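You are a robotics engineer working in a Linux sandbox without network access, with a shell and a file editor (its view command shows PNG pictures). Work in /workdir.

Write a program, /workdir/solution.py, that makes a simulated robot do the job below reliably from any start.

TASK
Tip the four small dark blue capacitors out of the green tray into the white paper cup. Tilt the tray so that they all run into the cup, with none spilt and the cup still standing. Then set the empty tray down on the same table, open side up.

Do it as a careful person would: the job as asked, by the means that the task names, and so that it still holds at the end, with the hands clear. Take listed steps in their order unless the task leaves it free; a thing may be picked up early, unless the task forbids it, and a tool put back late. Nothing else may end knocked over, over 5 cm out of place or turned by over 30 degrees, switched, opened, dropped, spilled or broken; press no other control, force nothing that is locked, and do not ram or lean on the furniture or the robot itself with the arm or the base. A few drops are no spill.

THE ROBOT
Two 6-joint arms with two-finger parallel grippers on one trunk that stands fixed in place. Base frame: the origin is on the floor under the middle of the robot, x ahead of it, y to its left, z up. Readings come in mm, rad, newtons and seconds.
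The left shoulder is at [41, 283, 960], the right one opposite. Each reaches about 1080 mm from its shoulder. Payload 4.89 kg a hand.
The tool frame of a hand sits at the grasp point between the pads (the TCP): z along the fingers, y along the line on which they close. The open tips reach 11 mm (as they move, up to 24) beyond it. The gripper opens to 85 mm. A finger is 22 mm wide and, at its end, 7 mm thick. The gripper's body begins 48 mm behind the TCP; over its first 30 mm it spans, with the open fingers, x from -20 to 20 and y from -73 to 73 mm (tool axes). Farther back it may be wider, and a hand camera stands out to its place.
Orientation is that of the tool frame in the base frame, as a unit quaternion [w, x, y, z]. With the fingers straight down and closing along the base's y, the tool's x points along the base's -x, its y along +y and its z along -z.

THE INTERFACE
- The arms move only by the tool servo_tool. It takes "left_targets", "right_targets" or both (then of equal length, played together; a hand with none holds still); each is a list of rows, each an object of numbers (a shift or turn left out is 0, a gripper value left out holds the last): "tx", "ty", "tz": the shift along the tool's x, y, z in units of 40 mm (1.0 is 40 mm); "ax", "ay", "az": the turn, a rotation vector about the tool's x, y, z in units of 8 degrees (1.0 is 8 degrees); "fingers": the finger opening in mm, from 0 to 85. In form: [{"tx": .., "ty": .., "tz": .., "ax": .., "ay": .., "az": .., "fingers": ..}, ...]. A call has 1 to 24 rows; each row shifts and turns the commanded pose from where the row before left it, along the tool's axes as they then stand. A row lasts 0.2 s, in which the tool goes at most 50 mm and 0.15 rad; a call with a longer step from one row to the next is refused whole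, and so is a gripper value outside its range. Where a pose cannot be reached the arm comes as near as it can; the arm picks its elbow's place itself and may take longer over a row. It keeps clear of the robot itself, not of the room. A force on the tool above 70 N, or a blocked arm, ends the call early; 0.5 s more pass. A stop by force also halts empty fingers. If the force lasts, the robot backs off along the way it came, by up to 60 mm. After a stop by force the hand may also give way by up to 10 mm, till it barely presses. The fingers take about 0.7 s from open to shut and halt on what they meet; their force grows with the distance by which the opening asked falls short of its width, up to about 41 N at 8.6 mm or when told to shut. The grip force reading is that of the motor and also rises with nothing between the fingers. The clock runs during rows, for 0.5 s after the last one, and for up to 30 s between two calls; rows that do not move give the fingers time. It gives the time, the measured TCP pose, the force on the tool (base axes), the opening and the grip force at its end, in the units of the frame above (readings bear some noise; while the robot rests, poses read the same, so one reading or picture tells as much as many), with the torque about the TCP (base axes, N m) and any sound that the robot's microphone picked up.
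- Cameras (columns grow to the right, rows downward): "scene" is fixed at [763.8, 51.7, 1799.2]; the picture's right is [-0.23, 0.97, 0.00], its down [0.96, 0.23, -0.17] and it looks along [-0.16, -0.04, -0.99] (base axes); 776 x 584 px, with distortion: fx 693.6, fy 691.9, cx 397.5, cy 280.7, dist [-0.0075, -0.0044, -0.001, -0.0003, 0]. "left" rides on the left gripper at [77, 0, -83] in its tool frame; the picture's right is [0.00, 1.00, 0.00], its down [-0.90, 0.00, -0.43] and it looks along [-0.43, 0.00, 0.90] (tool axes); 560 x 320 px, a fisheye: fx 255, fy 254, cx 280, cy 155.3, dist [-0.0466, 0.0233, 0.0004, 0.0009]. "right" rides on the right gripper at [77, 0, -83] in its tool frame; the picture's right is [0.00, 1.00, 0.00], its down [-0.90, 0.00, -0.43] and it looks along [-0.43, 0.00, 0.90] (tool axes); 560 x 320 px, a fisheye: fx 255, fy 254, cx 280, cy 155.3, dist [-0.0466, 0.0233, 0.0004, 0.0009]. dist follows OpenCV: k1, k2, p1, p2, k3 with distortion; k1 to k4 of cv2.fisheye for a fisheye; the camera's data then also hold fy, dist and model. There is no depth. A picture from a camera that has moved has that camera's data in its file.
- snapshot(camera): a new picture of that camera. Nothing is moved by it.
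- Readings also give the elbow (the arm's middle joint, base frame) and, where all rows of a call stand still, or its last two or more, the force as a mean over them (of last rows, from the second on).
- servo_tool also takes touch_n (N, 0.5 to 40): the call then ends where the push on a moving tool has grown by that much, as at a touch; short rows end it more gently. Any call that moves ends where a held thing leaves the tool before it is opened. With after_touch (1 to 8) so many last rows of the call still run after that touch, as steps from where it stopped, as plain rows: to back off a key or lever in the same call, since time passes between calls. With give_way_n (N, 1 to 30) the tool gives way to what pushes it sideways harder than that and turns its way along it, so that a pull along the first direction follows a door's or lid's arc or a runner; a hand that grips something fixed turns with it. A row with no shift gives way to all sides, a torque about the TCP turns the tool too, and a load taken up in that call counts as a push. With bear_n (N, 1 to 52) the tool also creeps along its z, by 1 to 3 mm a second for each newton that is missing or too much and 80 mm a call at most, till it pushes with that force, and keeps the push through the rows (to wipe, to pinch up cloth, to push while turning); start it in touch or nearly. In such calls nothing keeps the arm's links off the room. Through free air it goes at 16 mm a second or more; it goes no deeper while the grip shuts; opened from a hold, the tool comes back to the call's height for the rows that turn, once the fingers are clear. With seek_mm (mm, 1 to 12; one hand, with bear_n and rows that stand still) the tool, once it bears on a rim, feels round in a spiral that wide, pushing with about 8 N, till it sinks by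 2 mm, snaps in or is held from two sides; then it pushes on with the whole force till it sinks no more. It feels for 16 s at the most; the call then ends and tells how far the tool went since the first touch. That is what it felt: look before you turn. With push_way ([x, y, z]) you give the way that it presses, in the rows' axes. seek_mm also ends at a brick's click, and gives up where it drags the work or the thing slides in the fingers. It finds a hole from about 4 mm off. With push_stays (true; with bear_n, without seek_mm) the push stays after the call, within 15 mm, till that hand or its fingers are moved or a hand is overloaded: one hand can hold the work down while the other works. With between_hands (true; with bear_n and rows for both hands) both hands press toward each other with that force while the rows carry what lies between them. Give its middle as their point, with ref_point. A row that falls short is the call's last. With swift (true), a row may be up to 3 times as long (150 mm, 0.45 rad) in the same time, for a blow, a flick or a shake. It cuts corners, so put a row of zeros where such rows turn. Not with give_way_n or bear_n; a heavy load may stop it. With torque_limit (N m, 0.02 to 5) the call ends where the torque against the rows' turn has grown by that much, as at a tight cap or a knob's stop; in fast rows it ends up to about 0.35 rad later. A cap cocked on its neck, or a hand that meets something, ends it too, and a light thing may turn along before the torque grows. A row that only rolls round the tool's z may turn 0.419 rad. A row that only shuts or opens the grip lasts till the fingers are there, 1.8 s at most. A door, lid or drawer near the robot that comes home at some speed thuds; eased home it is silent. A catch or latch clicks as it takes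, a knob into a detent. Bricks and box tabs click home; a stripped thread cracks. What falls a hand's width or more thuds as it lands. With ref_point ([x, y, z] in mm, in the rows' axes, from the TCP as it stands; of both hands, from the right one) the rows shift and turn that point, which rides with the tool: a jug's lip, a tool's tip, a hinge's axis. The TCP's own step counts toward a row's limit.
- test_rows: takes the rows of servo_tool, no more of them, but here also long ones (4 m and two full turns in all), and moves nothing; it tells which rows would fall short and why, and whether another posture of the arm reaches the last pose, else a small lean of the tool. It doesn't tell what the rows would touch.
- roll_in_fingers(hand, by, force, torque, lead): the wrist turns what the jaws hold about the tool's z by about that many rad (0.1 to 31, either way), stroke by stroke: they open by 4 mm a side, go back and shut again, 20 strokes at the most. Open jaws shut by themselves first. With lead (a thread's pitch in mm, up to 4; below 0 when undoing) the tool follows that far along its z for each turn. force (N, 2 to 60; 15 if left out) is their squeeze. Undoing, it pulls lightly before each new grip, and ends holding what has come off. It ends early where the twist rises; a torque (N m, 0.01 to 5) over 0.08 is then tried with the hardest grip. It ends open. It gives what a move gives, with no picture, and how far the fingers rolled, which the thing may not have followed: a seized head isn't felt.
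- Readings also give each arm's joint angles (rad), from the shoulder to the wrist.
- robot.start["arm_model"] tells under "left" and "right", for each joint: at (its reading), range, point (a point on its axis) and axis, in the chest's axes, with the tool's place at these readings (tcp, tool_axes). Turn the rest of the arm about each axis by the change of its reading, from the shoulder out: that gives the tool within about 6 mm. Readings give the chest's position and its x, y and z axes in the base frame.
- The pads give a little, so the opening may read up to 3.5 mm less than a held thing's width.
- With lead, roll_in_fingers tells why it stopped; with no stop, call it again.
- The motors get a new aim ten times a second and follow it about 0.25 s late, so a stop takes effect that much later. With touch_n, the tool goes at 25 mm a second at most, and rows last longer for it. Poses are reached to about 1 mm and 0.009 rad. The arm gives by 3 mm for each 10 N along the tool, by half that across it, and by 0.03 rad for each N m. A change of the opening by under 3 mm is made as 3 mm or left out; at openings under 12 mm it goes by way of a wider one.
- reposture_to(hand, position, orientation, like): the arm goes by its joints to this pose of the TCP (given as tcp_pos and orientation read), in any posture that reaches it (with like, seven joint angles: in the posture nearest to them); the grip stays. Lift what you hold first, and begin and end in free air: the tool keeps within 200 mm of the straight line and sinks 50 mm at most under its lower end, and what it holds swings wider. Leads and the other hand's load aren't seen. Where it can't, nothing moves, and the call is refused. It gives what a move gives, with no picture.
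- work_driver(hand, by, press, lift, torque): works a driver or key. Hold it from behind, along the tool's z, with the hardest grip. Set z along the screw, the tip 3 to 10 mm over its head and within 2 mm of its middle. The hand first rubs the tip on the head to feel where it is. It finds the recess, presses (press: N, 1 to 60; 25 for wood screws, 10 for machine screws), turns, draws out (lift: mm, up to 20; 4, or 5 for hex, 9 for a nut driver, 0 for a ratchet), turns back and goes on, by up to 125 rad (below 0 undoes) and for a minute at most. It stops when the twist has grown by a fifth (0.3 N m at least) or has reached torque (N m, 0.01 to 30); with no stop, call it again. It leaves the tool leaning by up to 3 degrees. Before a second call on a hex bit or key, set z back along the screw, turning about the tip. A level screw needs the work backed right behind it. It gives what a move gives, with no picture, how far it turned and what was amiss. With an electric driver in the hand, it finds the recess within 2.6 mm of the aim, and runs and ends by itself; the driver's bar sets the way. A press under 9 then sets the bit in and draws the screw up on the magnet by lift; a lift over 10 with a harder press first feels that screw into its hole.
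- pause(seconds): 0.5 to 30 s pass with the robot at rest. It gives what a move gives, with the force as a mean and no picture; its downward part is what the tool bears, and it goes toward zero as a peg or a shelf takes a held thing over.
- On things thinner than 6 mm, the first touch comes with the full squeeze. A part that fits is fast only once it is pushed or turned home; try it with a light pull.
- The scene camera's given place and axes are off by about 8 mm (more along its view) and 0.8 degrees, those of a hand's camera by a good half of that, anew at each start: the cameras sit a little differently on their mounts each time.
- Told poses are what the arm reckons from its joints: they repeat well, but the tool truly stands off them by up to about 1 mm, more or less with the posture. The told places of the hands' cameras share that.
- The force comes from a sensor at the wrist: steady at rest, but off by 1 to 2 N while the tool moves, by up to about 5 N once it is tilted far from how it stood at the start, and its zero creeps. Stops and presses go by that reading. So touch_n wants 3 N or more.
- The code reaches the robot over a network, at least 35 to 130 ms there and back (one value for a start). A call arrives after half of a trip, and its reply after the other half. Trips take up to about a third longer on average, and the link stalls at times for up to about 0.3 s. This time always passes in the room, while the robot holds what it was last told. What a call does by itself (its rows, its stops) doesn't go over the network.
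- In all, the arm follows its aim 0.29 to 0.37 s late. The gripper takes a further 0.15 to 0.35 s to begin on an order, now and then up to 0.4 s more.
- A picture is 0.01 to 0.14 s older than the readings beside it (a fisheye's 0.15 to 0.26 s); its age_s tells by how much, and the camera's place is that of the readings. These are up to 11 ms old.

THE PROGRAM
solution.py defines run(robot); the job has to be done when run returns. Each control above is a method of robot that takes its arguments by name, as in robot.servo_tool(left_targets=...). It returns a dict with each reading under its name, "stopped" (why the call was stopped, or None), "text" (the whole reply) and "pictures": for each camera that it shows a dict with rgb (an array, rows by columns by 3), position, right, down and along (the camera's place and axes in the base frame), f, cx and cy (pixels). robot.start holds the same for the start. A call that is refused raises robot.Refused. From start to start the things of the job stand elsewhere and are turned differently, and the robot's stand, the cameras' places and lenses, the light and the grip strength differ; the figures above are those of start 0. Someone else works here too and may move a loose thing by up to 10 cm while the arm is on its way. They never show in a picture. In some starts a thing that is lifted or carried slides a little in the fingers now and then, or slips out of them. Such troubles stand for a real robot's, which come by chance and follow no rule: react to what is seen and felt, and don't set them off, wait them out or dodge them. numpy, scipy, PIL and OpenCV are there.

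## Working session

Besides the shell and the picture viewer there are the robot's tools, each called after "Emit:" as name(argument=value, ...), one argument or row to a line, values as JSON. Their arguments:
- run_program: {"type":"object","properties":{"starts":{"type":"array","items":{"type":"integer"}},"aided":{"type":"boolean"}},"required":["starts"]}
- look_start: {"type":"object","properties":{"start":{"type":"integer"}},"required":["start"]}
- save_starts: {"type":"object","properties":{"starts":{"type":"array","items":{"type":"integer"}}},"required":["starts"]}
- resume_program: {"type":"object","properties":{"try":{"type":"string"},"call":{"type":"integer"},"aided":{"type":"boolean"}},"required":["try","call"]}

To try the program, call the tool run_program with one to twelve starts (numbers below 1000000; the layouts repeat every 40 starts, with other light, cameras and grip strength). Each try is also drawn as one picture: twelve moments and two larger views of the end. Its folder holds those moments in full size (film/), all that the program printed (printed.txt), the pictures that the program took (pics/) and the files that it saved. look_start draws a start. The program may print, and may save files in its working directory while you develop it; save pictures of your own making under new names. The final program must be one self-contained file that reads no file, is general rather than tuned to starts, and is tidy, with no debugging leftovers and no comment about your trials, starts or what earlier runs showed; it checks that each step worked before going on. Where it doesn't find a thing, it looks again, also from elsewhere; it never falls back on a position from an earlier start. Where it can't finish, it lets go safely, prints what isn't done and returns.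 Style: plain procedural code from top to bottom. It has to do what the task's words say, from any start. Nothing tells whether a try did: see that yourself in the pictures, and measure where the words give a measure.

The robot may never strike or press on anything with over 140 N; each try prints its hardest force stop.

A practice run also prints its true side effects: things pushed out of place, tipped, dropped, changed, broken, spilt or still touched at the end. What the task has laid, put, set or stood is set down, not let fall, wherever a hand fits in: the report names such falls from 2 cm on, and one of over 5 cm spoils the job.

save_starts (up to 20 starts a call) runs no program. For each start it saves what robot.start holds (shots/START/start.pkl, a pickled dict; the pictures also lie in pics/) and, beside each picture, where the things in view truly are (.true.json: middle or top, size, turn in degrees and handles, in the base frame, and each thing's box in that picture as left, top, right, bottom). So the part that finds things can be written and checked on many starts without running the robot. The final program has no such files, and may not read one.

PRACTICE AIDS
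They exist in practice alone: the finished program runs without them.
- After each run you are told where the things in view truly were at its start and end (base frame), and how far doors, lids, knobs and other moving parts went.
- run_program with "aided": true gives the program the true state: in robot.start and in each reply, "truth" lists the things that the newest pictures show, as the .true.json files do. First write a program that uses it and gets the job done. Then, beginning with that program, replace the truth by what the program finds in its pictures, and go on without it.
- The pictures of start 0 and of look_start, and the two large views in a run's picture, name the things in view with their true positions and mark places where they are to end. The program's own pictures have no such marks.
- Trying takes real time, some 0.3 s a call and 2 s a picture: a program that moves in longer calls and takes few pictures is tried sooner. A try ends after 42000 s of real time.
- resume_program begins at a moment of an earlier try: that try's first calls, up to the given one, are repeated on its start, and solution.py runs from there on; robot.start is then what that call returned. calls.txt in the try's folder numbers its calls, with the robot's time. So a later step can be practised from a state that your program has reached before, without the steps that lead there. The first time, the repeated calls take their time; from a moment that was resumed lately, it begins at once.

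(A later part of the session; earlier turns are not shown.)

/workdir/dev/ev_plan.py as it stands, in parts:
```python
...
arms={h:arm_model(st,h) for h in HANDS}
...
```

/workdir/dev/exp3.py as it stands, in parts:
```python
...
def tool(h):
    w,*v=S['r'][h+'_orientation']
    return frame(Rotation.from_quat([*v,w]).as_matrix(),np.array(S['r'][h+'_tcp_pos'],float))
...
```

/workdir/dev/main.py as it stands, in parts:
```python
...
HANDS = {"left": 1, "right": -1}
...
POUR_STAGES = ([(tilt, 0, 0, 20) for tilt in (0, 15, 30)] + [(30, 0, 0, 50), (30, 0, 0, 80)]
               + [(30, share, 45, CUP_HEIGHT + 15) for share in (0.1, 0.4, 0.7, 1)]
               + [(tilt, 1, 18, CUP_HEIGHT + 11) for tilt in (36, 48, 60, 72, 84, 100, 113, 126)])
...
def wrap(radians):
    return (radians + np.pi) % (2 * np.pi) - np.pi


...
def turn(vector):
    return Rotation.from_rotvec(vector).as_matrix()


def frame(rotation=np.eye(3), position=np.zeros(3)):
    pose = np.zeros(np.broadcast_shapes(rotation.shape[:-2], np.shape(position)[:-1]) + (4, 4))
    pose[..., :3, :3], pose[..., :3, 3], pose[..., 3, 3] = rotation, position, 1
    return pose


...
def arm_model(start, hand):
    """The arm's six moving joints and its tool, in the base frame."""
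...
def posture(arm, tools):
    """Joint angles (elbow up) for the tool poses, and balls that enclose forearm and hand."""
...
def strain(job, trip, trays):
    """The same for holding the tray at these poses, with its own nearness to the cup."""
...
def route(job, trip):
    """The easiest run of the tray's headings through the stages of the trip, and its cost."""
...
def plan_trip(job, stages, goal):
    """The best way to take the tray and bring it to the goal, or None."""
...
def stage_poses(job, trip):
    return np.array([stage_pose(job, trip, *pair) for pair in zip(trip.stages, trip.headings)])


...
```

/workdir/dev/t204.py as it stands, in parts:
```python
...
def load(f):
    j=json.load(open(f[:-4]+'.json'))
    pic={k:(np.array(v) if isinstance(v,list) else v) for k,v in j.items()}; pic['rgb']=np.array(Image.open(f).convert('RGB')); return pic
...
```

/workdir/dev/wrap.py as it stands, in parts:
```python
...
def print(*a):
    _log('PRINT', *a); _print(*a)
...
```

View /workdir/dev/m.png

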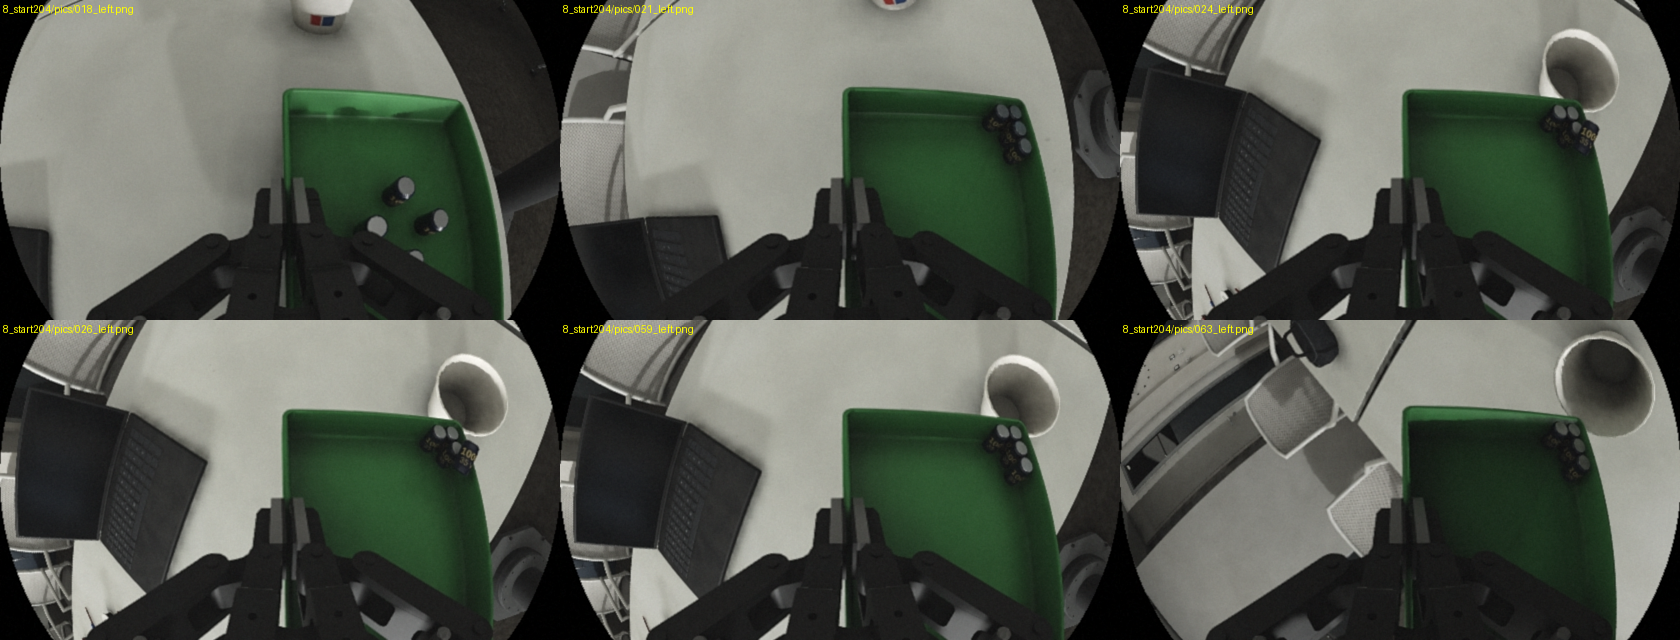

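```bash
cd /workdir && cat dev/wrap.py && cat dev/main.py dev/wrap.py > solution.py
```

```text
# ==== development wrapper ====
import pickle as _pickle, time as _time, traceback as _tb
np.set_printoptions(suppress=True, linewidth=200, precision=1)
_L = []
def _log(*a):
    open('log.txt', 'a').write(' '.join(str(x) for x in a) + '\n')
_print = print
def print(*a):
    _log('PRINT', *a); _print(*a)
class _Robot:
    def __init__(s, r): s.r = r; s.start = r.start; s.Refused = r.Refused; s.n = 0; s.last = r.start
    def __getattr__(s, name):
        def call(**kw):
            s.n += 1
            try: out = getattr(s.r, name)(**kw)
            except s.r.Refused as e:
                _log(s.n, name, 'REFUSED', e); raise
            if name == 'snapshot':
                d = dict(out); d['readings'] = {k: v for k, v in s.last.items() if k.startswith(('left', 'right'))}
                _pickle.dump(d, open('p%03d_%s.pkl' % (s.n, kw['camera']), 'wb'))
                _log(s.n, 'snap', kw['camera'], [(t['name'][:3], t['centre'], t['yaw'], t['tilt']) for t in out.get('truth', []) if t['name'] in ('print tray', 'paper cup')], [[int(v) for v in t['centre']] for t in out.get('truth', []) if t['name'] == 'capacitor'] if kw['camera'] == 'scene' else '')
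            else:
                s.last = out
                h = kw.get('hand') or ('left' if 'left_targets' in kw else 'right')
                _log(s.n, name[:5], h, len(kw.get(h + '_targets', [])), 't', out['clock'], out[h + '_tcp_pos'], 'F', out[h + '_ft_force'], 'w', out[h + '_gripper_width'], out[h + '_grasp_force'], out.get('heard', ''), (out['stopped'] or '')[:110])
            return out
        return call
def _trace(name, show):
    f = globals()[name]
    def g(*a, **k):
        out = f(*a, **k); _log('   ', name, show(out, *a)); return out
    globals()[name] = g
def _pose(T): return 'None' if T is None else '%s %s' % (T[:3, 3], np.degrees(Rotation.from_matrix(T[:3, :3]).as_rotvec()))
_trace('find_cup', lambda o, *a: o)
_trace('find_tray', lambda o, *a: _pose(o))
_trace('survey', lambda o, job: 'load %d strays %s' % (len(job.load), [p.mean(0)[:2].round().tolist() for p in job.strays]))
_trace('plan_trip', lambda t, *a: t and (t.hand, t.pouring, round(t.cost, 1), t.tool[:3, 3], np.degrees(wrap(t.headings)).round()))
_trace('approach', lambda o, job, t: _pose(t.rest))
_trace('plan_pick', lambda p, *a: p and (p.hand, round(p.cost, 1), _pose(p.take)))
_trace('calibrate', lambda o, job, t: 'table %.1f scene %s shift %s pinch %s' % (job.table, job.camera_shift['scene'], job.camera_shift[t.hand], t.pinch[:3, 3]))
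_trace('watch', lambda o, job, t: 'slide unseen' if o[1] is None else 'centre %s slide %s %s' % (place(o[1], Z[None] * 15)[0], t.tool[:3, 3] - t.pinch[:3, 3], np.degrees(spin_between(t.pinch, t.tool))))
_trace('load_seen', lambda o, t, *a: (len(o), o.mean(0) if len(o) else ''))
_run = run
def run(robot):
    try: _run(_Robot(robot))
    except Exception:
        _log(_tb.format_exc()); raise
```

Emit:
run_program(
  starts=[204],
)

```text
start 204: the program ran to its end; ended at 143 s after 82 calls; force stops 0; side effects: none; picture: runs/019_start204/film.png
truly, at the start (base frame, mm): print tray middle [860.0, 120.0, 755.0], turned -90.0 degrees; paper cup middle [879.0, -101.0, 786.0], turned 177.0 degrees; capacitor middle [860.0, 100.0, 755.0], turned 180.0 degrees; capacitor middle [860.0, 140.0, 755.0], turned 180.0 degrees; capacitor middle [880.0, 120.0, 755.0], turned 180.0 degrees; capacitor middle [840.0, 120.0, 755.0], turned 180.0 degrees; third wall-side table top top [1095.0, 533.0, 740.0], turned -89.0 degrees
truly, at the end (base frame, mm): print tray middle [861.0, 122.0, 755.0], turned -91.0 degrees; paper cup middle [876.0, -110.0, 786.0], turned -176.0 degrees; capacitor middle [875.0, -99.0, 752.0], turned -153.0 degrees; capacitor middle [892.0, -114.0, 757.0], turned 20.0 degrees; capacitor middle [866.0, -116.0, 752.0], turned 69.0 degrees; capacitor middle [891.0, -101.0, 757.0], turned -135.0 degrees; third wall-side table top top [1095.0, 533.0, 740.0], turned -89.0 degrees
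Putting the tray down: the tray has slid too far in the fingers.
Putting the tray down: the way ahead is out of the arm's reach.
Done.
```

```bash
cd /workdir && cp dev/main.py solution.py && cut -c1-210 runs/019_start204/log.txt | grep -v "^[0-9]* repos"
```

```text
3 snap scene [] []
    find_tray [866.8 141.9 747.9] [-0.1 -0.  89.6]
    find_cup [883.1 -80.1 839.9]
    survey load 458 strays []
    plan_trip ('left', True, np.float64(2.2), array([ 0. , 63.5, 30. ]), array([ -90.,  -90.,  -90.,  -83.,  -75.,  -68.,  -60.,  -53.,  -53.,  -53.,  -60.,  -68.,  -90., -105., -105., -105., -105.]))
5 servo left 5 t 9.7 [930.4, 141.6, 888.3] F [-2.4, 0.3, 0.3] w 32.1 0.2  
6 snap left [] 
7 servo left 5 t 11.6 [920.6, 114.5, 822.0] F [-2.3, 0.3, -0.1] w 32.1 0.0  
8 snap left [] 
    approach [856.9 114.1 742.1] [  0.    0.  -89.7]
9 servo left 10 t 14.6 [920.4, 114.5, 782.4] F [-2.1, 0.1, -0.3] w 32.1 0.1  
10 servo left 22 t 17.4 [921.1, 115.3, 767.2] F [-3.2, -0.6, 0.7] w 32.4 0.0  stopped in row 11 (left hand): the force on the tool changed by as much as was asked; the commanded pose now l
11 servo left 2 t 18.6 [919.9, 114.8, 769.4] F [-1.5, 0.1, -1.8] w 32.1 0.1  
12 servo left 4 t 20.2 [920.6, 114.3, 769.3] F [-2.1, 0.1, -1.0] w 3.3 17.2  
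13 snap left [] 
    calibrate table 739.7 scene [-29.5   4.5   7. ] shift [-3.1  0.  -0.8] pinch [-0.7 63.5 30. ]
14 servo left 4 t 22.0 [919.6, 113.8, 789.8] F [-2.1, -0.3, -1.7] w 2.7 17.7  
15 snap left [] 
    watch centre [856.4 112.5 755. ] slide [-0.4  0.3 18.8] [-0.9 -0.4 -0.2]
PRINT Putting the tray down: the tray has slid too far in the fingers.
16 servo left 5 t 23.9 [921.3, 115.2, 797.2] F [-1.8, 0.1, -1.9] w 3.3 17.8  
17 servo left 21 t 26.2 [921.7, 114.9, 787.7] F [-2.4, -0.2, -0.2] w 3.3 17.2  stopped in row 8 (left hand): the force on the tool changed by as much as was asked; the commanded pose now li
18 snap left [] 
    watch centre [857.7 114.4 754.2] slide [-0.6  0.3 18.7] [-0.7 -0.5 -0.4]
19 servo left 4 t 28.5 [921.7, 114.9, 787.7] F [-2.0, -0.1, -1.0] w 32.1 0.1  
20 servo left 11 t 31.5 [920.7, 115.5, 949.4] F [-2.3, -0.3, -1.5] w 32.1 0.1  
22 snap scene [] []
    find_tray [854.7 115.5 739.5] [-0.1 -0.  89. ]
    find_cup [ 873.3 -107.9  831.7]
    survey load 473 strays []
    plan_trip ('left', True, np.float64(2.2), array([ 0. , 63.5, 30. ]), array([ -91.,  -91.,  -91.,  -84.,  -76.,  -69.,  -61.,  -54.,  -54.,  -54.,  -54.,  -69.,  -91., -114., -114., -114., -114.]))
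24 servo left 5 t 41.3 [918.6, 114.8, 880.6] F [-2.2, -0.7, -0.5] w 32.1 0.1  
25 snap left [] 
26 servo left 5 t 43.3 [921.4, 113.8, 818.9] F [-2.5, 0.1, -1.1] w 32.1 0.1  
27 snap left [] 
    approach [858.1 114.5 739.7] [ -0.   -0.  -90.6]
28 servo left 10 t 46.2 [922.0, 113.5, 779.5] F [-2.3, -0.1, -0.6] w 32.1 0.1  
29 servo left 21 t 48.7 [922.5, 113.6, 767.4] F [-2.2, -0.7, 0.4] w 32.1 0.6  stopped in row 9 (left hand): the force on the tool changed by as much as was asked; the commanded pose now li
30 servo left 2 t 49.9 [921.6, 113.8, 769.6] F [-2.3, -0.4, -0.5] w 32.1 0.1  
31 servo left 4 t 51.5 [921.6, 113.8, 769.5] F [-1.6, 0.3, -1.0] w 2.7 17.6  
32 snap left [] 
    calibrate table 739.7 scene [-29.1   7.5   5.1] shift [-3.2  0.  -1. ] pinch [ 0.  63.5 30. ]
33 servo left 4 t 53.3 [921.5, 112.9, 790.2] F [-3.1, -0.4, -2.6] w 2.7 17.5  
34 snap left [] 
    watch centre [858.1 114.1 774.3] slide [0.5 0.1 0.5] [-0.2 -0.3  0. ]
35 snap scene [] []
    find_cup [ 876.4 -109.   831.7]
36 servo left 15 t 57.5 [912.2, 104.1, 858.7] F [-2.1, 0.2, -1.0] w 2.7 17.3  
37 snap left [] 
    watch centre [858.5 114.7 822.8] slide [0.3 0.  0.6] [-0.5 -0.2  0.1]
38 servo left 13 t 61.1 [934.2, 56.6, 945.3] F [-3.1, 0.8, -0.9] w 3.3 17.4  
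39 snap left [] 
    watch centre [886.8  33.9 904.9] slide [-0.1 -0.2  4.8] [-0.8 -2.9  0.1]
    find_cup [882.9 -99.5 831.7]
    load_seen (1356, array([-17.9,   8.4, -16. ]))
PRINT Putting the tray down: the way ahead is out of the arm's reach.
40 servo left 19 t 66.0 [921.7, 113.6, 795.1] F [-2.2, -0.1, -2.4] w 3.3 18.0  
41 snap left [] 
    watch centre [857.9 113.7 775.3] slide [-0.9  0.1  5.2] [-0.4 -2.7 -0.1]
42 servo left 4 t 67.8 [921.7, 114.2, 782.9] F [-3.3, -0.4, -1.0] w 3.3 17.7  
43 servo left 20 t 69.9 [922.2, 114.4, 774.1] F [-2.1, 0.0, 0.3] w 3.3 17.4  stopped in row 7 (left hand): the force on the tool changed by as much as was asked; the commanded pose now li
44 snap left [] 
    watch centre [858.5 114.2 754.1] slide [-1.1  0.2  5.2] [-0.3 -2.6 -0.1]
45 servo left 4 t 72.2 [922.2, 114.5, 774.1] F [-1.8, 0.0, -0.4] w 32.1 0.1  
46 servo left 11 t 75.2 [920.2, 115.0, 949.1] F [-2.0, 0.0, -1.6] w 32.1 0.0  
48 snap scene [] []
    find_tray [858.8 113.8 740.6] [-0.1 -0.  88.8]
    find_cup [ 876.8 -108.7  831.7]
    survey load 469 strays []
    plan_trip ('right', True, np.float64(2.7), array([ 0. , 78.5, 30. ]), array([ -1.,   6.,  14.,  14.,  14.,  14.,   6.,  -1.,  -9., -16., -24., -31., -46., -61., -61., -61., -61.]))
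50 servo right 5 t 85.0 [860.8, 191.0, 879.7] F [-1.7, 2.6, -0.9] w 32.4 0.0  
51 snap right [] 
52 servo right 5 t 86.9 [862.9, 202.5, 819.5] F [-1.7, 2.2, -0.8] w 32.4 0.0  
53 snap right [] 
    approach [861.2 122.7 739.7] [ 0.   0.  -0.9]
54 servo right 11 t 90.1 [862.4, 201.0, 779.6] F [-1.3, 2.9, -1.4] w 32.4 0.0  
55 servo right 21 t 92.6 [861.9, 200.9, 767.5] F [-1.6, 2.1, 0.3] w 32.4 0.1  stopped in row 9 (right hand): the force on the tool changed by as much as was asked; the commanded pose now l
56 servo right 2 t 93.8 [862.3, 201.0, 769.2] F [-1.5, 2.2, -1.7] w 32.4 0.0  
57 servo right 4 t 95.3 [862.5, 201.7, 770.5] F [-1.1, 2.5, -0.8] w 3.3 16.9  
58 snap right [] 
    calibrate table 739.7 scene [-20.1   6.7   6.2] shift [ 1.8  0.  -0.4] pinch [ 1.1 78.5 30. ]
59 servo right 4 t 97.1 [863.8, 201.0, 789.9] F [-0.8, 2.2, -2.2] w 3.3 16.9  
60 snap right [] 
    watch centre [860.9 122.9 774.1] slide [-0.2 -0.2 -0.2] [-0.5  0.4 -0.2]
61 snap scene [] []
    find_cup [ 878.7 -100.1  831.7]
62 servo right 17 t 101.8 [855.2, 190.6, 862.6] F [0.4, 0.9, -2.9] w 3.3 17.9  
63 snap right [] 
    watch centre [861.1 121.9 822. ] slide [-0.4  0.   0.3] [-0.4  0.4 -0.1]
64 servo right 13 t 105.4 [823.4, 85.4, 951.0] F [-0.5, 2.7, -1.8] w 3.3 17.3  
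65 snap right [] 
    watch centre [802.4  19.8 910.1] slide [-0.5  0.1  0.4] [-0.3  0.5 -0. ]
    find_cup [877.9 -94.9 831.7]
    load_seen (1545, array([-27.3,   6.2, -16. ]))
66 servo right 23 t 111.1 [959.7, -83.0, 1000.5] F [0.2, 2.6, -2.6] w 2.7 17.8  
67 snap right [] 
    watch centre [908.  -58.9 944.2] slide [-0.   0.1  0.2] [-0.4  0.3  0. ]
    find_cup [ 879.3 -100.6  831.7]
    load_seen (1557, array([-27.9,   6.5, -16. ]))
68 servo right 9 t 113.9 [949.9, -130.3, 995.3] F [0.5, 2.0, -3.3] w 3.3 17.2  
69 snap right [] 
    watch centre [902.6 -91.  943.8] slide [0.1 0.2 0.3] [-0.3  0.4  0.1]
70 servo right 24 t 119.7 [933.1, -194.0, 968.2] F [1.0, 1.8, -3.4] w 3.3 17.4 thud 
71 servo right 1 t 120.7 [933.1, -193.9, 968.1] F [0.9, 1.7, -3.5] w 3.3 17.6  
72 snap right [] 
    watch centre [ 897.  -135.2  926. ] slide [-9.1  0.8 -1.7] [ 0.3  0.2 -0. ]
    load_seen (0, '')
73 servo right 24 t 126.5 [852.4, 75.0, 958.1] F [-0.8, 1.4, -2.1] w 2.7 17.3  
74 servo right 21 t 131.4 [853.1, 202.4, 787.9] F [-1.9, 2.8, -1.7] w 2.7 17.5  
75 snap right [] 
    watch centre [867.2 123.9 774.6] slide [-15.3   0.   -2. ] [-0.5 -1.9 -0.3]
76 servo right 4 t 133.2 [848.5, 201.1, 776.7] F [-1.5, 2.5, 0.7] w 3.3 17.6  
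77 servo right 21 t 134.4 [848.4, 201.1, 776.7] F [-1.9, 2.3, 0.0] w 3.3 18.6  stopped in row 3 (right hand): the force on the tool changed by as much as was asked; the commanded pose now l
78 snap right [] 
    watch centre [862.3 122.5 755.6] slide [-16.    0.1   5.5] [-1.  -1.4 -0.4]
79 servo right 4 t 136.6 [848.5, 201.1, 776.8] F [-1.4, 2.9, -0.9] w 32.1 0.0  
80 servo right 11 t 139.6 [847.9, 201.6, 949.2] F [-1.7, 2.3, -0.4] w 32.1 0.1  
82 snap scene [] []
    find_tray [863.4 124.7 739.3] [-0.1 -0.  88.6]
    find_cup [ 876.1 -108.8  831.7]
    survey load 0 strays []
PRINT Done.
```

```bash
cd /workdir/dev && ls ../shots | tr '\n' ' '; cat ev_plan.py; cat > t_margin.py <<'E'
import pickle,glob
from main import *
import main
np.set_printoptions(suppress=True,precision=2,linewidth=200)
st=pickle.load(open(sorted(glob.glob('../shots/*/start.pkl'))[0],'rb'))
job=SimpleNamespace(arms={h:arm_model(st,h) for h in HANDS},missed=[],load=np.zeros((0,3)),table=739.7,cup=np.array([876.4,-109,831.7]))
job.tray=job.home=frame(turn(Z*np.radians(89.4)),[858.1,114.5,739.7])
t=plan_trip(job,POUR_STAGES,job.cup); print(t.hand,t.cost,np.degrees(wrap(t.headings)).round())
def show():
    tr=stage_poses(job,t); j,c,r=posture(job.arms[t.hand],tr@t.tool)
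    print('bend',j[:,2]); print('sin5',np.sin(j[:,4])); print('cost',strain(job,t,tr)[0])
show()
job.cup=t.goal=np.array([882.9,-99.5,831.7]); show()
t.lip=t.corner+np.cross(Z,t.way)*-4; show()
t.tool=frame(position=[0,0,4.8])@t.tool@frame(turn(np.radians([-.8,-2.9,.1]))); show()
h,c=route(job,t); print(c,np.degrees(wrap(h)).round())
E
python3 t_margin.py
```

```text
0 1 10 11 12 13 14 15 16 17 18 19 2 3 4 5 6 7 8 9 import main
from main import *
import pickle,time,sys
from multiprocessing import Pool
np.set_printoptions(suppress=True,linewidth=220,precision=1)
st=pickle.load(open('/workdir/shots/8/start.pkl','rb'))
arms={h:arm_model(st,h) for h in HANDS}
def one(a):
    home,tray,cup,load,placed=a
    job=SimpleNamespace(arms=arms,tray=tray,table=740.,cup=cup,missed=[],home=home,poured=False,placed=placed)
    seq=''
    for i in range(4):
        job.load=place(job.tray,load)
        t=choose_trip(job)
        if t is None: return seq+'X',np.inf
        if t.pouring: return seq+'P',t.cost
        seq+='L'; job.tray=stage_poses(job,t)[-1]@np.linalg.inv(t.rest)@job.tray; job.tray[2,3]=740; job.placed=True
    return seq+'X',np.inf
if __name__=='__main__':
  with Pool(2) as P:
    rng=np.random.default_rng(0)
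    L=[(x,y) for x in(710,760,810,860) for y in(20,70,120,170,220)]
    H=lambda x,y:frame(turn(Z*np.pi/2),[x,y,740.]); no=np.zeros((0,3))
    for what in sys.argv[1:]:
        A=[]
        for i in range(120):
            x,y=L[rng.integers(20)]; a=rng.uniform(0,6.28); d=rng.uniform(50,100)*np.array([np.cos(a),np.sin(a),0]); d[0]=max(d[0],-60)
            if what=='drop':
                x,y=L[rng.integers(10,20)]
                load=np.c_[rng.uniform(-70,70,4),rng.uniform(-55,55,4),np.ones(4)*14]
                load=np.vstack([load+o for o in ring(6)*9])
                A.append((H(x,y),frame(turn(Z*(np.pi/2+rng.uniform(-.5,.5))),np.array([x,y,740.])+d*.3),np.array([x+19,y-221,832.]),load,False))
            else: A.append((H(x,y),frame(turn(Z*(np.pi/2+(what=='tray')*rng.uniform(-.4,.4))),np.array([x,y,740.])+d*(what=='tray')),np.array([x+19,y-221,832.])+d*(what=='cup'),no,True))
        o=P.map(one,A); bad=[(a[1][:2,3].round().tolist(),a[2][:2].round().tolist(),r[0]) for a,r in zip(A,o) if r[0][-1]!='P']
        from collections import Counter
        print('  ',what,Counter(r[0] for r in o),np.percentile([min(r[1],99) for r in o],[50,90]),*bad,sep='\n     ')
left 2.478173546460659 [ -91.  -91.  -91.  -83.  -76.  -68.  -61.  -53.  -53.  -53.  -53.  -68.  -91. -113. -113. -113. -113.]
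bend [0.74 0.91 1.05 1.08 1.11 1.09 1.04 1.03 0.94 0.84 0.69 0.45 0.45 0.7  0.88 0.92 0.86]
sin5 [0.64 0.77 0.88 0.91 0.93 0.95 0.98 0.99 0.99 1.   0.97 0.96 0.97 1.   0.97 0.94 0.91]
cost [0.08 0.   0.   0.   0.   0.   0.   0.   0.   0.01 0.11 0.48 0.49 0.09 0.   0.   0.  ]
bend [0.74 0.91 1.05 1.08 1.11 1.09 1.04 1.02 0.93 0.83 0.68 0.44 0.44 0.7  0.88 0.92 0.88]
sin5 [0.64 0.77 0.88 0.91 0.93 0.95 0.98 0.99 0.99 1.   0.97 0.96 0.98 1.   0.97 0.94 0.92]
cost [0.08 0.   0.   0.   0.   0.   0.   0.   0.   0.01 0.11 0.5  0.49 0.09 0.   0.   0.  ]
bend [0.74 0.91 1.05 1.08 1.11 1.09 1.03 1.   0.91 0.81 0.65 0.4  0.4  0.68 0.86 0.9  0.86]
sin5 [0.64 0.77 0.88 0.91 0.93 0.95 0.98 0.99 0.99 1.   0.97 0.96 0.97 1.   0.97 0.94 0.92]
cost [0.08 0.   0.   0.   0.   0.   0.   0.   0.   0.02 0.14 0.6  0.59 0.11 0.   0.   0.  ]
bend [0.71 0.89 1.03 1.06 1.08 1.05 0.98 0.95 0.84 0.74 0.55 0.25 0.34 0.69 0.85 0.87 0.8 ]
sin5 [0.68 0.81 0.91 0.93 0.95 0.97 0.99 1.   1.   1.   0.96 0.94 0.96 0.99 0.96 0.92 0.89]
cost [0.09 0.   0.   0.   0.   0.   0.   0.   0.01 0.06 0.29 1.22 0.78 0.11 0.01 0.   0.02]
3.736907552699838 [ -91.  -91.  -91.  -83.  -76.  -68.  -61.  -53.  -46.  -46.  -53.  -68.  -98. -113. -113. -113. -113.]
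```

```bash
cd /workdir && md5sum solution.py dev/main.py
```

```text
8d44b977c4f99f6460f25a34abdc4b74  solution.py
8d44b977c4f99f6460f25a34abdc4b74  dev/main.py
```

Emit:
run_program(
  starts=[20,21,22,23,24,25,26,27,28,29],
)

```text
start 20: the program ran to its end; ended at 94 s after 56 calls; force stops 0; side effects: none; picture: runs/020_start20/film.png
truly, at the start (base frame, mm): print tray middle [710.0, 20.0, 755.0], turned -90.0 degrees; paper cup middle [729.0, -200.0, 786.0], turned 177.0 degrees; capacitor middle [710.0, 0.0, 755.0], turned -180.0 degrees; capacitor middle [710.0, 40.0, 755.0], turned -180.0 degrees; capacitor middle [730.0, 20.0, 755.0], turned -180.0 degrees; capacitor middle [690.0, 20.0, 755.0], turned -180.0 degrees; third wall-side table top top [945.0, 434.0, 740.0], turned -89.0 degrees
truly, at the end (base frame, mm): print tray middle [712.0, 27.0, 755.0], turned -94.0 degrees; paper cup middle [726.0, -203.0, 786.0], turned 177.0 degrees; capacitor middle [737.0, -192.0, 753.0], turned -141.0 degrees; capacitor middle [710.0, -209.0, 757.0], turned -174.0 degrees; capacitor middle [741.0, -213.0, 757.0], turned 83.0 degrees; capacitor middle [726.0, -219.0, 758.0], turned 130.0 degrees; third wall-side table top top [945.0, 434.0, 740.0], turned -89.0 degrees
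Looking again: the tray has left the fingers.
Done.

start 21: the program ran to its end; ended at 64 s after 37 calls; force stops 0; side effects: none; picture: runs/020_start21/film.png
truly, at the start (base frame, mm): print tray middle [760.0, 170.0, 755.0], turned -90.0 degrees; paper cup middle [779.0, -51.0, 786.0], turned 177.0 degrees; capacitor middle [760.0, 150.0, 755.0], turned 180.0 degrees; capacitor middle [760.0, 190.0, 755.0], turned 180.0 degrees; capacitor middle [780.0, 170.0, 755.0], turned 180.0 degrees; capacitor middle [740.0, 170.0, 755.0], turned 180.0 degrees; third wall-side table top top [995.0, 584.0, 740.0], turned -89.0 degrees
truly, at the end (base frame, mm): print tray middle [756.0, 169.0, 755.0], turned -90.0 degrees; paper cup middle [776.0, -52.0, 786.0], turned 176.0 degrees; capacitor middle [766.0, -68.0, 768.0], turned 102.0 degrees; capacitor middle [787.0, -45.0, 753.0], turned 118.0 degrees; capacitor middle [777.0, -62.0, 752.0], turned 66.0 degrees; capacitor middle [767.0, -39.0, 753.0], turned 130.0 degrees; third wall-side table top top [995.0, 584.0, 740.0], turned -89.0 degrees
Done.

start 22: the program ran to its end; ended at 100 s after 56 calls; force stops 0; side effects: none; picture: runs/020_start22/film.png
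truly, at the start (base frame, mm): print tray middle [860.0, 120.0, 755.0], turned -90.0 degrees; paper cup middle [879.0, -101.0, 786.0], turned 177.0 degrees; capacitor middle [860.0, 100.0, 755.0], turned 180.0 degrees; capacitor middle [860.0, 140.0, 755.0], turned 180.0 degrees; capacitor middle [880.0, 120.0, 755.0], turned 180.0 degrees; capacitor middle [840.0, 120.0, 755.0], turned 180.0 degrees; third wall-side table top top [1095.0, 533.0, 740.0], turned -89.0 degrees
truly, at the end (base frame, mm): print tray middle [856.0, 107.0, 755.0], turned -88.0 degrees; paper cup middle [877.0, -102.0, 786.0], turned -179.0 degrees; capacitor middle [867.0, -96.0, 752.0], turned -171.0 degrees; capacitor middle [879.0, -92.0, 757.0], turned 110.0 degrees; capacitor middle [892.0, -99.0, 752.0], turned -174.0 degrees; capacitor middle [877.0, -116.0, 752.0], turned 106.0 degrees; third wall-side table top top [1095.0, 533.0, 740.0], turned -89.0 degrees
Looking again: the tray has left the fingers.
Done.

start 23: the program ran to its end; ended at 63 s after 37 calls; force stops 0; side effects: none; picture: runs/020_start23/film.png
truly, at the start (base frame, mm): print tray middle [760.0, 120.0, 755.0], turned -90.0 degrees; paper cup middle [779.0, -101.0, 786.0], turned 177.0 degrees; capacitor middle [760.0, 100.0, 755.0], turned 180.0 degrees; capacitor middle [760.0, 140.0, 755.0], turned 180.0 degrees; capacitor middle [780.0, 120.0, 755.0], turned 180.0 degrees; capacitor middle [740.0, 120.0, 755.0], turned 180.0 degrees; third wall-side table top top [995.0, 534.0, 740.0], turned -89.0 degrees
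truly, at the end (base frame, mm): print tray middle [762.0, 119.0, 755.0], turned -90.0 degrees; paper cup middle [776.0, -102.0, 786.0], turned 177.0 degrees; capacitor middle [775.0, -115.0, 757.0], turned 62.0 degrees; capacitor middle [771.0, -85.0, 757.0], turned 127.0 degrees; capacitor middle [787.0, -95.0, 752.0], turned 125.0 degrees; capacitor middle [768.0, -100.0, 759.0], turned 52.0 degrees; third wall-side table top top [995.0, 534.0, 740.0], turned -89.0 degrees
Done.

start 24: the program ran to its end; ended at 64 s after 37 calls; force stops 0; side effects: none; picture: runs/020_start24/film.png
truly, at the start (base frame, mm): print tray middle [710.0, 70.0, 755.0], turned -90.0 degrees; paper cup middle [729.0, -151.0, 786.0], turned 177.0 degrees; capacitor middle [710.0, 50.0, 755.0], turned 180.0 degrees; capacitor middle [710.0, 90.0, 755.0], turned 180.0 degrees; capacitor middle [730.0, 70.0, 755.0], turned 180.0 degrees; capacitor middle [690.0, 70.0, 755.0], turned 180.0 degrees; third wall-side table top top [945.0, 484.0, 740.0], turned -89.0 degrees
truly, at the end (base frame, mm): print tray middle [711.0, 70.0, 755.0], turned -90.0 degrees; paper cup middle [725.0, -154.0, 786.0], turned 178.0 degrees; capacitor middle [727.0, -170.0, 752.0], turned -80.0 degrees; capacitor middle [717.0, -139.0, 757.0], turned 40.0 degrees; capacitor middle [735.0, -153.0, 753.0], turned -79.0 degrees; capacitor middle [717.0, -158.0, 758.0], turned 15.0 degrees; third wall-side table top top [945.0, 484.0, 740.0], turned -89.0 degrees
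Done.

start 25: the program ran to its end; ended at 416 s after 222 calls; force stops 0; side effects: none; picture: runs/020_start25/film.png
truly, at the start (base frame, mm): print tray middle [710.0, 20.0, 755.0], turned -90.0 degrees; paper cup middle [729.0, -201.0, 786.0], turned 177.0 degrees; capacitor middle [710.0, 0.0, 755.0], turned 180.0 degrees; capacitor middle [710.0, 40.0, 755.0], turned 180.0 degrees; capacitor middle [730.0, 20.0, 755.0], turned 180.0 degrees; capacitor middle [690.0, 20.0, 755.0], turned 180.0 degrees; third wall-side table top top [945.0, 434.0, 740.0], turned -89.0 degrees
truly, at the end (base frame, mm): print tray middle [709.0, 15.0, 755.0], turned -87.0 degrees; paper cup middle [729.0, -212.0, 786.0], turned 177.0 degrees; capacitor middle [738.0, -226.0, 757.0], turned 79.0 degrees; capacitor middle [743.0, -214.0, 757.0], turned 69.0 degrees; capacitor middle [717.0, -210.0, 752.0], turned -39.0 degrees; capacitor middle [725.0, -194.0, 757.0], turned 70.0 degrees; third wall-side table top top [945.0, 434.0, 740.0], turned -89.0 degrees
Putting the tray down: the tray has slid too far in the fingers.
Putting the tray down: the tray has slid too far in the fingers.
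Looking again: the tray has left the fingers.
Putting the tray down: the tray has slid too far in the fingers.
Looking again: the tray has left the fingers.
Looking again: the tray has left the fingers.
Looking again: a finger met something on its way down.
Looking again: a finger met something on its way down.
Looking again: the tray has left the fingers.
Looking again: the tray has left the fingers.
Not done: capacitors were spilt, and only those in sight were picked up.

start 26: the program ran to its end; ended at 487 s after 279 calls; force stops 0; side effects: print tray was dropped, not set down; picture: runs/020_start26/film.png
truly, at the start (base frame, mm): print tray middle [710.0, 20.0, 755.0], turned -90.0 degrees; paper cup middle [729.0, -200.0, 786.0], turned 177.0 degrees; capacitor middle [710.0, 0.0, 755.0], turned -180.0 degrees; capacitor middle [710.0, 40.0, 755.0], turned -180.0 degrees; capacitor middle [730.0, 20.0, 755.0], turned -180.0 degrees; capacitor middle [690.0, 20.0, 755.0], turned -180.0 degrees; third wall-side table top top [945.0, 434.0, 740.0], turned -89.0 degrees
truly, at the end (base frame, mm): print tray middle [900.0, 51.0, 763.0], turned -106.0 degrees; paper cup middle [729.0, -200.0, 786.0], turned 177.0 degrees; capacitor middle [854.0, 89.0, 754.0], turned 153.0 degrees; capacitor middle [838.0, 32.0, 753.0], turned 163.0 degrees; capacitor middle [859.0, -10.0, 754.0], turned -101.0 degrees; capacitor middle [845.0, 59.0, 753.0], turned -16.0 degrees; third wall-side table top top [945.0, 434.0, 740.0], turned -89.0 degrees
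truly, parts that move: laptop lid turns from 0 (shut) to 135 (open) degrees: 108 at the start, 108 to 108.4 on the way, 108.4 at the end
Looking again: the tray has left the fingers.
Looking again: the tray has left the fingers.
Looking again: the fingers did not shut on the tray's wall.
Looking again: the fingers did not shut on the tray's wall.
Looking again: the fingers did not shut on the tray's wall.
Looking again: the fingers did not shut on the tray's wall.
Looking again: the fingers did not shut on the tray's wall.
Looking again: a finger met something on its way down.
Looking again: a finger met something on its way down.
Looking again: the hand felt nothing under it.
Looking again: a finger met something on its way down.
Looking again: the hand felt nothing under it.
Looking again: a finger met something on its way down.
Looking again: the hand felt nothing under it.
Looking again: a finger met something on its way down.
Looking again: the hand felt nothing under it.
Looking again: a finger met something on its way down.
Looking again: the hand felt nothing under it.
Looking again: a finger met something on its way down.
Looking again: the hand felt nothing under it.
Not done: the tray is not tipped out into the cup; the tray is not properly set down.

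start 27: the program ran to its end; ended at 69 s after 37 calls; force stops 0; side effects: none; picture: runs/020_start27/film.png
truly, at the start (base frame, mm): print tray middle [710.0, 20.0, 755.0], turned -90.0 degrees; paper cup middle [729.0, -201.0, 786.0], turned 177.0 degrees; capacitor middle [710.0, 0.0, 755.0], turned 180.0 degrees; capacitor middle [710.0, 40.0, 755.0], turned 180.0 degrees; capacitor middle [730.0, 20.0, 755.0], turned 180.0 degrees; capacitor middle [690.0, 20.0, 755.0], turned 180.0 degrees; third wall-side table top top [945.0, 434.0, 740.0], turned -89.0 degrees
truly, at the end (base frame, mm): print tray middle [715.0, 19.0, 755.0], turned -90.0 degrees; paper cup middle [726.0, -203.0, 786.0], turned 177.0 degrees; capacitor middle [712.0, -203.0, 757.0], turned 109.0 degrees; capacitor middle [722.0, -190.0, 757.0], turned 1.0 degrees; capacitor middle [741.0, -202.0, 753.0], turned -1.0 degrees; capacitor middle [726.0, -207.0, 757.0], turned 63.0 degrees; third wall-side table top top [945.0, 434.0, 740.0], turned -89.0 degrees
Done.

start 28: the program ran to its end; ended at 67 s after 37 calls; force stops 0; side effects: none; picture: runs/020_start28/film.png
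truly, at the start (base frame, mm): print tray middle [860.0, 120.0, 755.0], turned -90.0 degrees; paper cup middle [879.0, -101.0, 786.0], turned 177.0 degrees; capacitor middle [860.0, 100.0, 755.0], turned 180.0 degrees; capacitor middle [860.0, 140.0, 755.0], turned 180.0 degrees; capacitor middle [880.0, 120.0, 755.0], turned 180.0 degrees; capacitor middle [840.0, 120.0, 755.0], turned 180.0 degrees; third wall-side table top top [1095.0, 533.0, 740.0], turned -89.0 degrees
truly, at the end (base frame, mm): print tray middle [862.0, 124.0, 755.0], turned -90.0 degrees; paper cup middle [873.0, -106.0, 786.0], turned 176.0 degrees; capacitor middle [864.0, -124.0, 767.0], turned -151.0 degrees; capacitor middle [891.0, -107.0, 757.0], turned -168.0 degrees; capacitor middle [875.0, -95.0, 753.0], turned 144.0 degrees; capacitor middle [866.0, -111.0, 752.0], turned -126.0 degrees; third wall-side table top top [1095.0, 533.0, 740.0], turned -89.0 degrees
Done.

start 29: the program ran to its end; ended at 95 s after 56 calls; force stops 0; side effects: none; picture: runs/020_start29/film.png
truly, at the start (base frame, mm): print tray middle [810.0, 170.0, 755.0], turned -90.0 degrees; paper cup middle [829.0, -51.0, 786.0], turned 177.0 degrees; capacitor middle [810.0, 150.0, 755.0], turned 180.0 degrees; capacitor middle [810.0, 190.0, 755.0], turned 180.0 degrees; capacitor middle [830.0, 170.0, 755.0], turned 180.0 degrees; capacitor middle [790.0, 170.0, 755.0], turned 180.0 degrees; third wall-side table top top [1045.0, 584.0, 740.0], turned -89.0 degrees
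truly, at the end (base frame, mm): print tray middle [810.0, 169.0, 755.0], turned -93.0 degrees; paper cup middle [827.0, -52.0, 786.0], turned 178.0 degrees; capacitor middle [834.0, -33.0, 769.0], turned -150.0 degrees; capacitor middle [830.0, -39.0, 752.0], turned -56.0 degrees; capacitor middle [818.0, -64.0, 757.0], turned 135.0 degrees; capacitor middle [841.0, -59.0, 752.0], turned -32.0 degrees; third wall-side table top top [1045.0, 584.0, 740.0], turned -89.0 degrees
Looking again: the tray has left the fingers.
Done.
```

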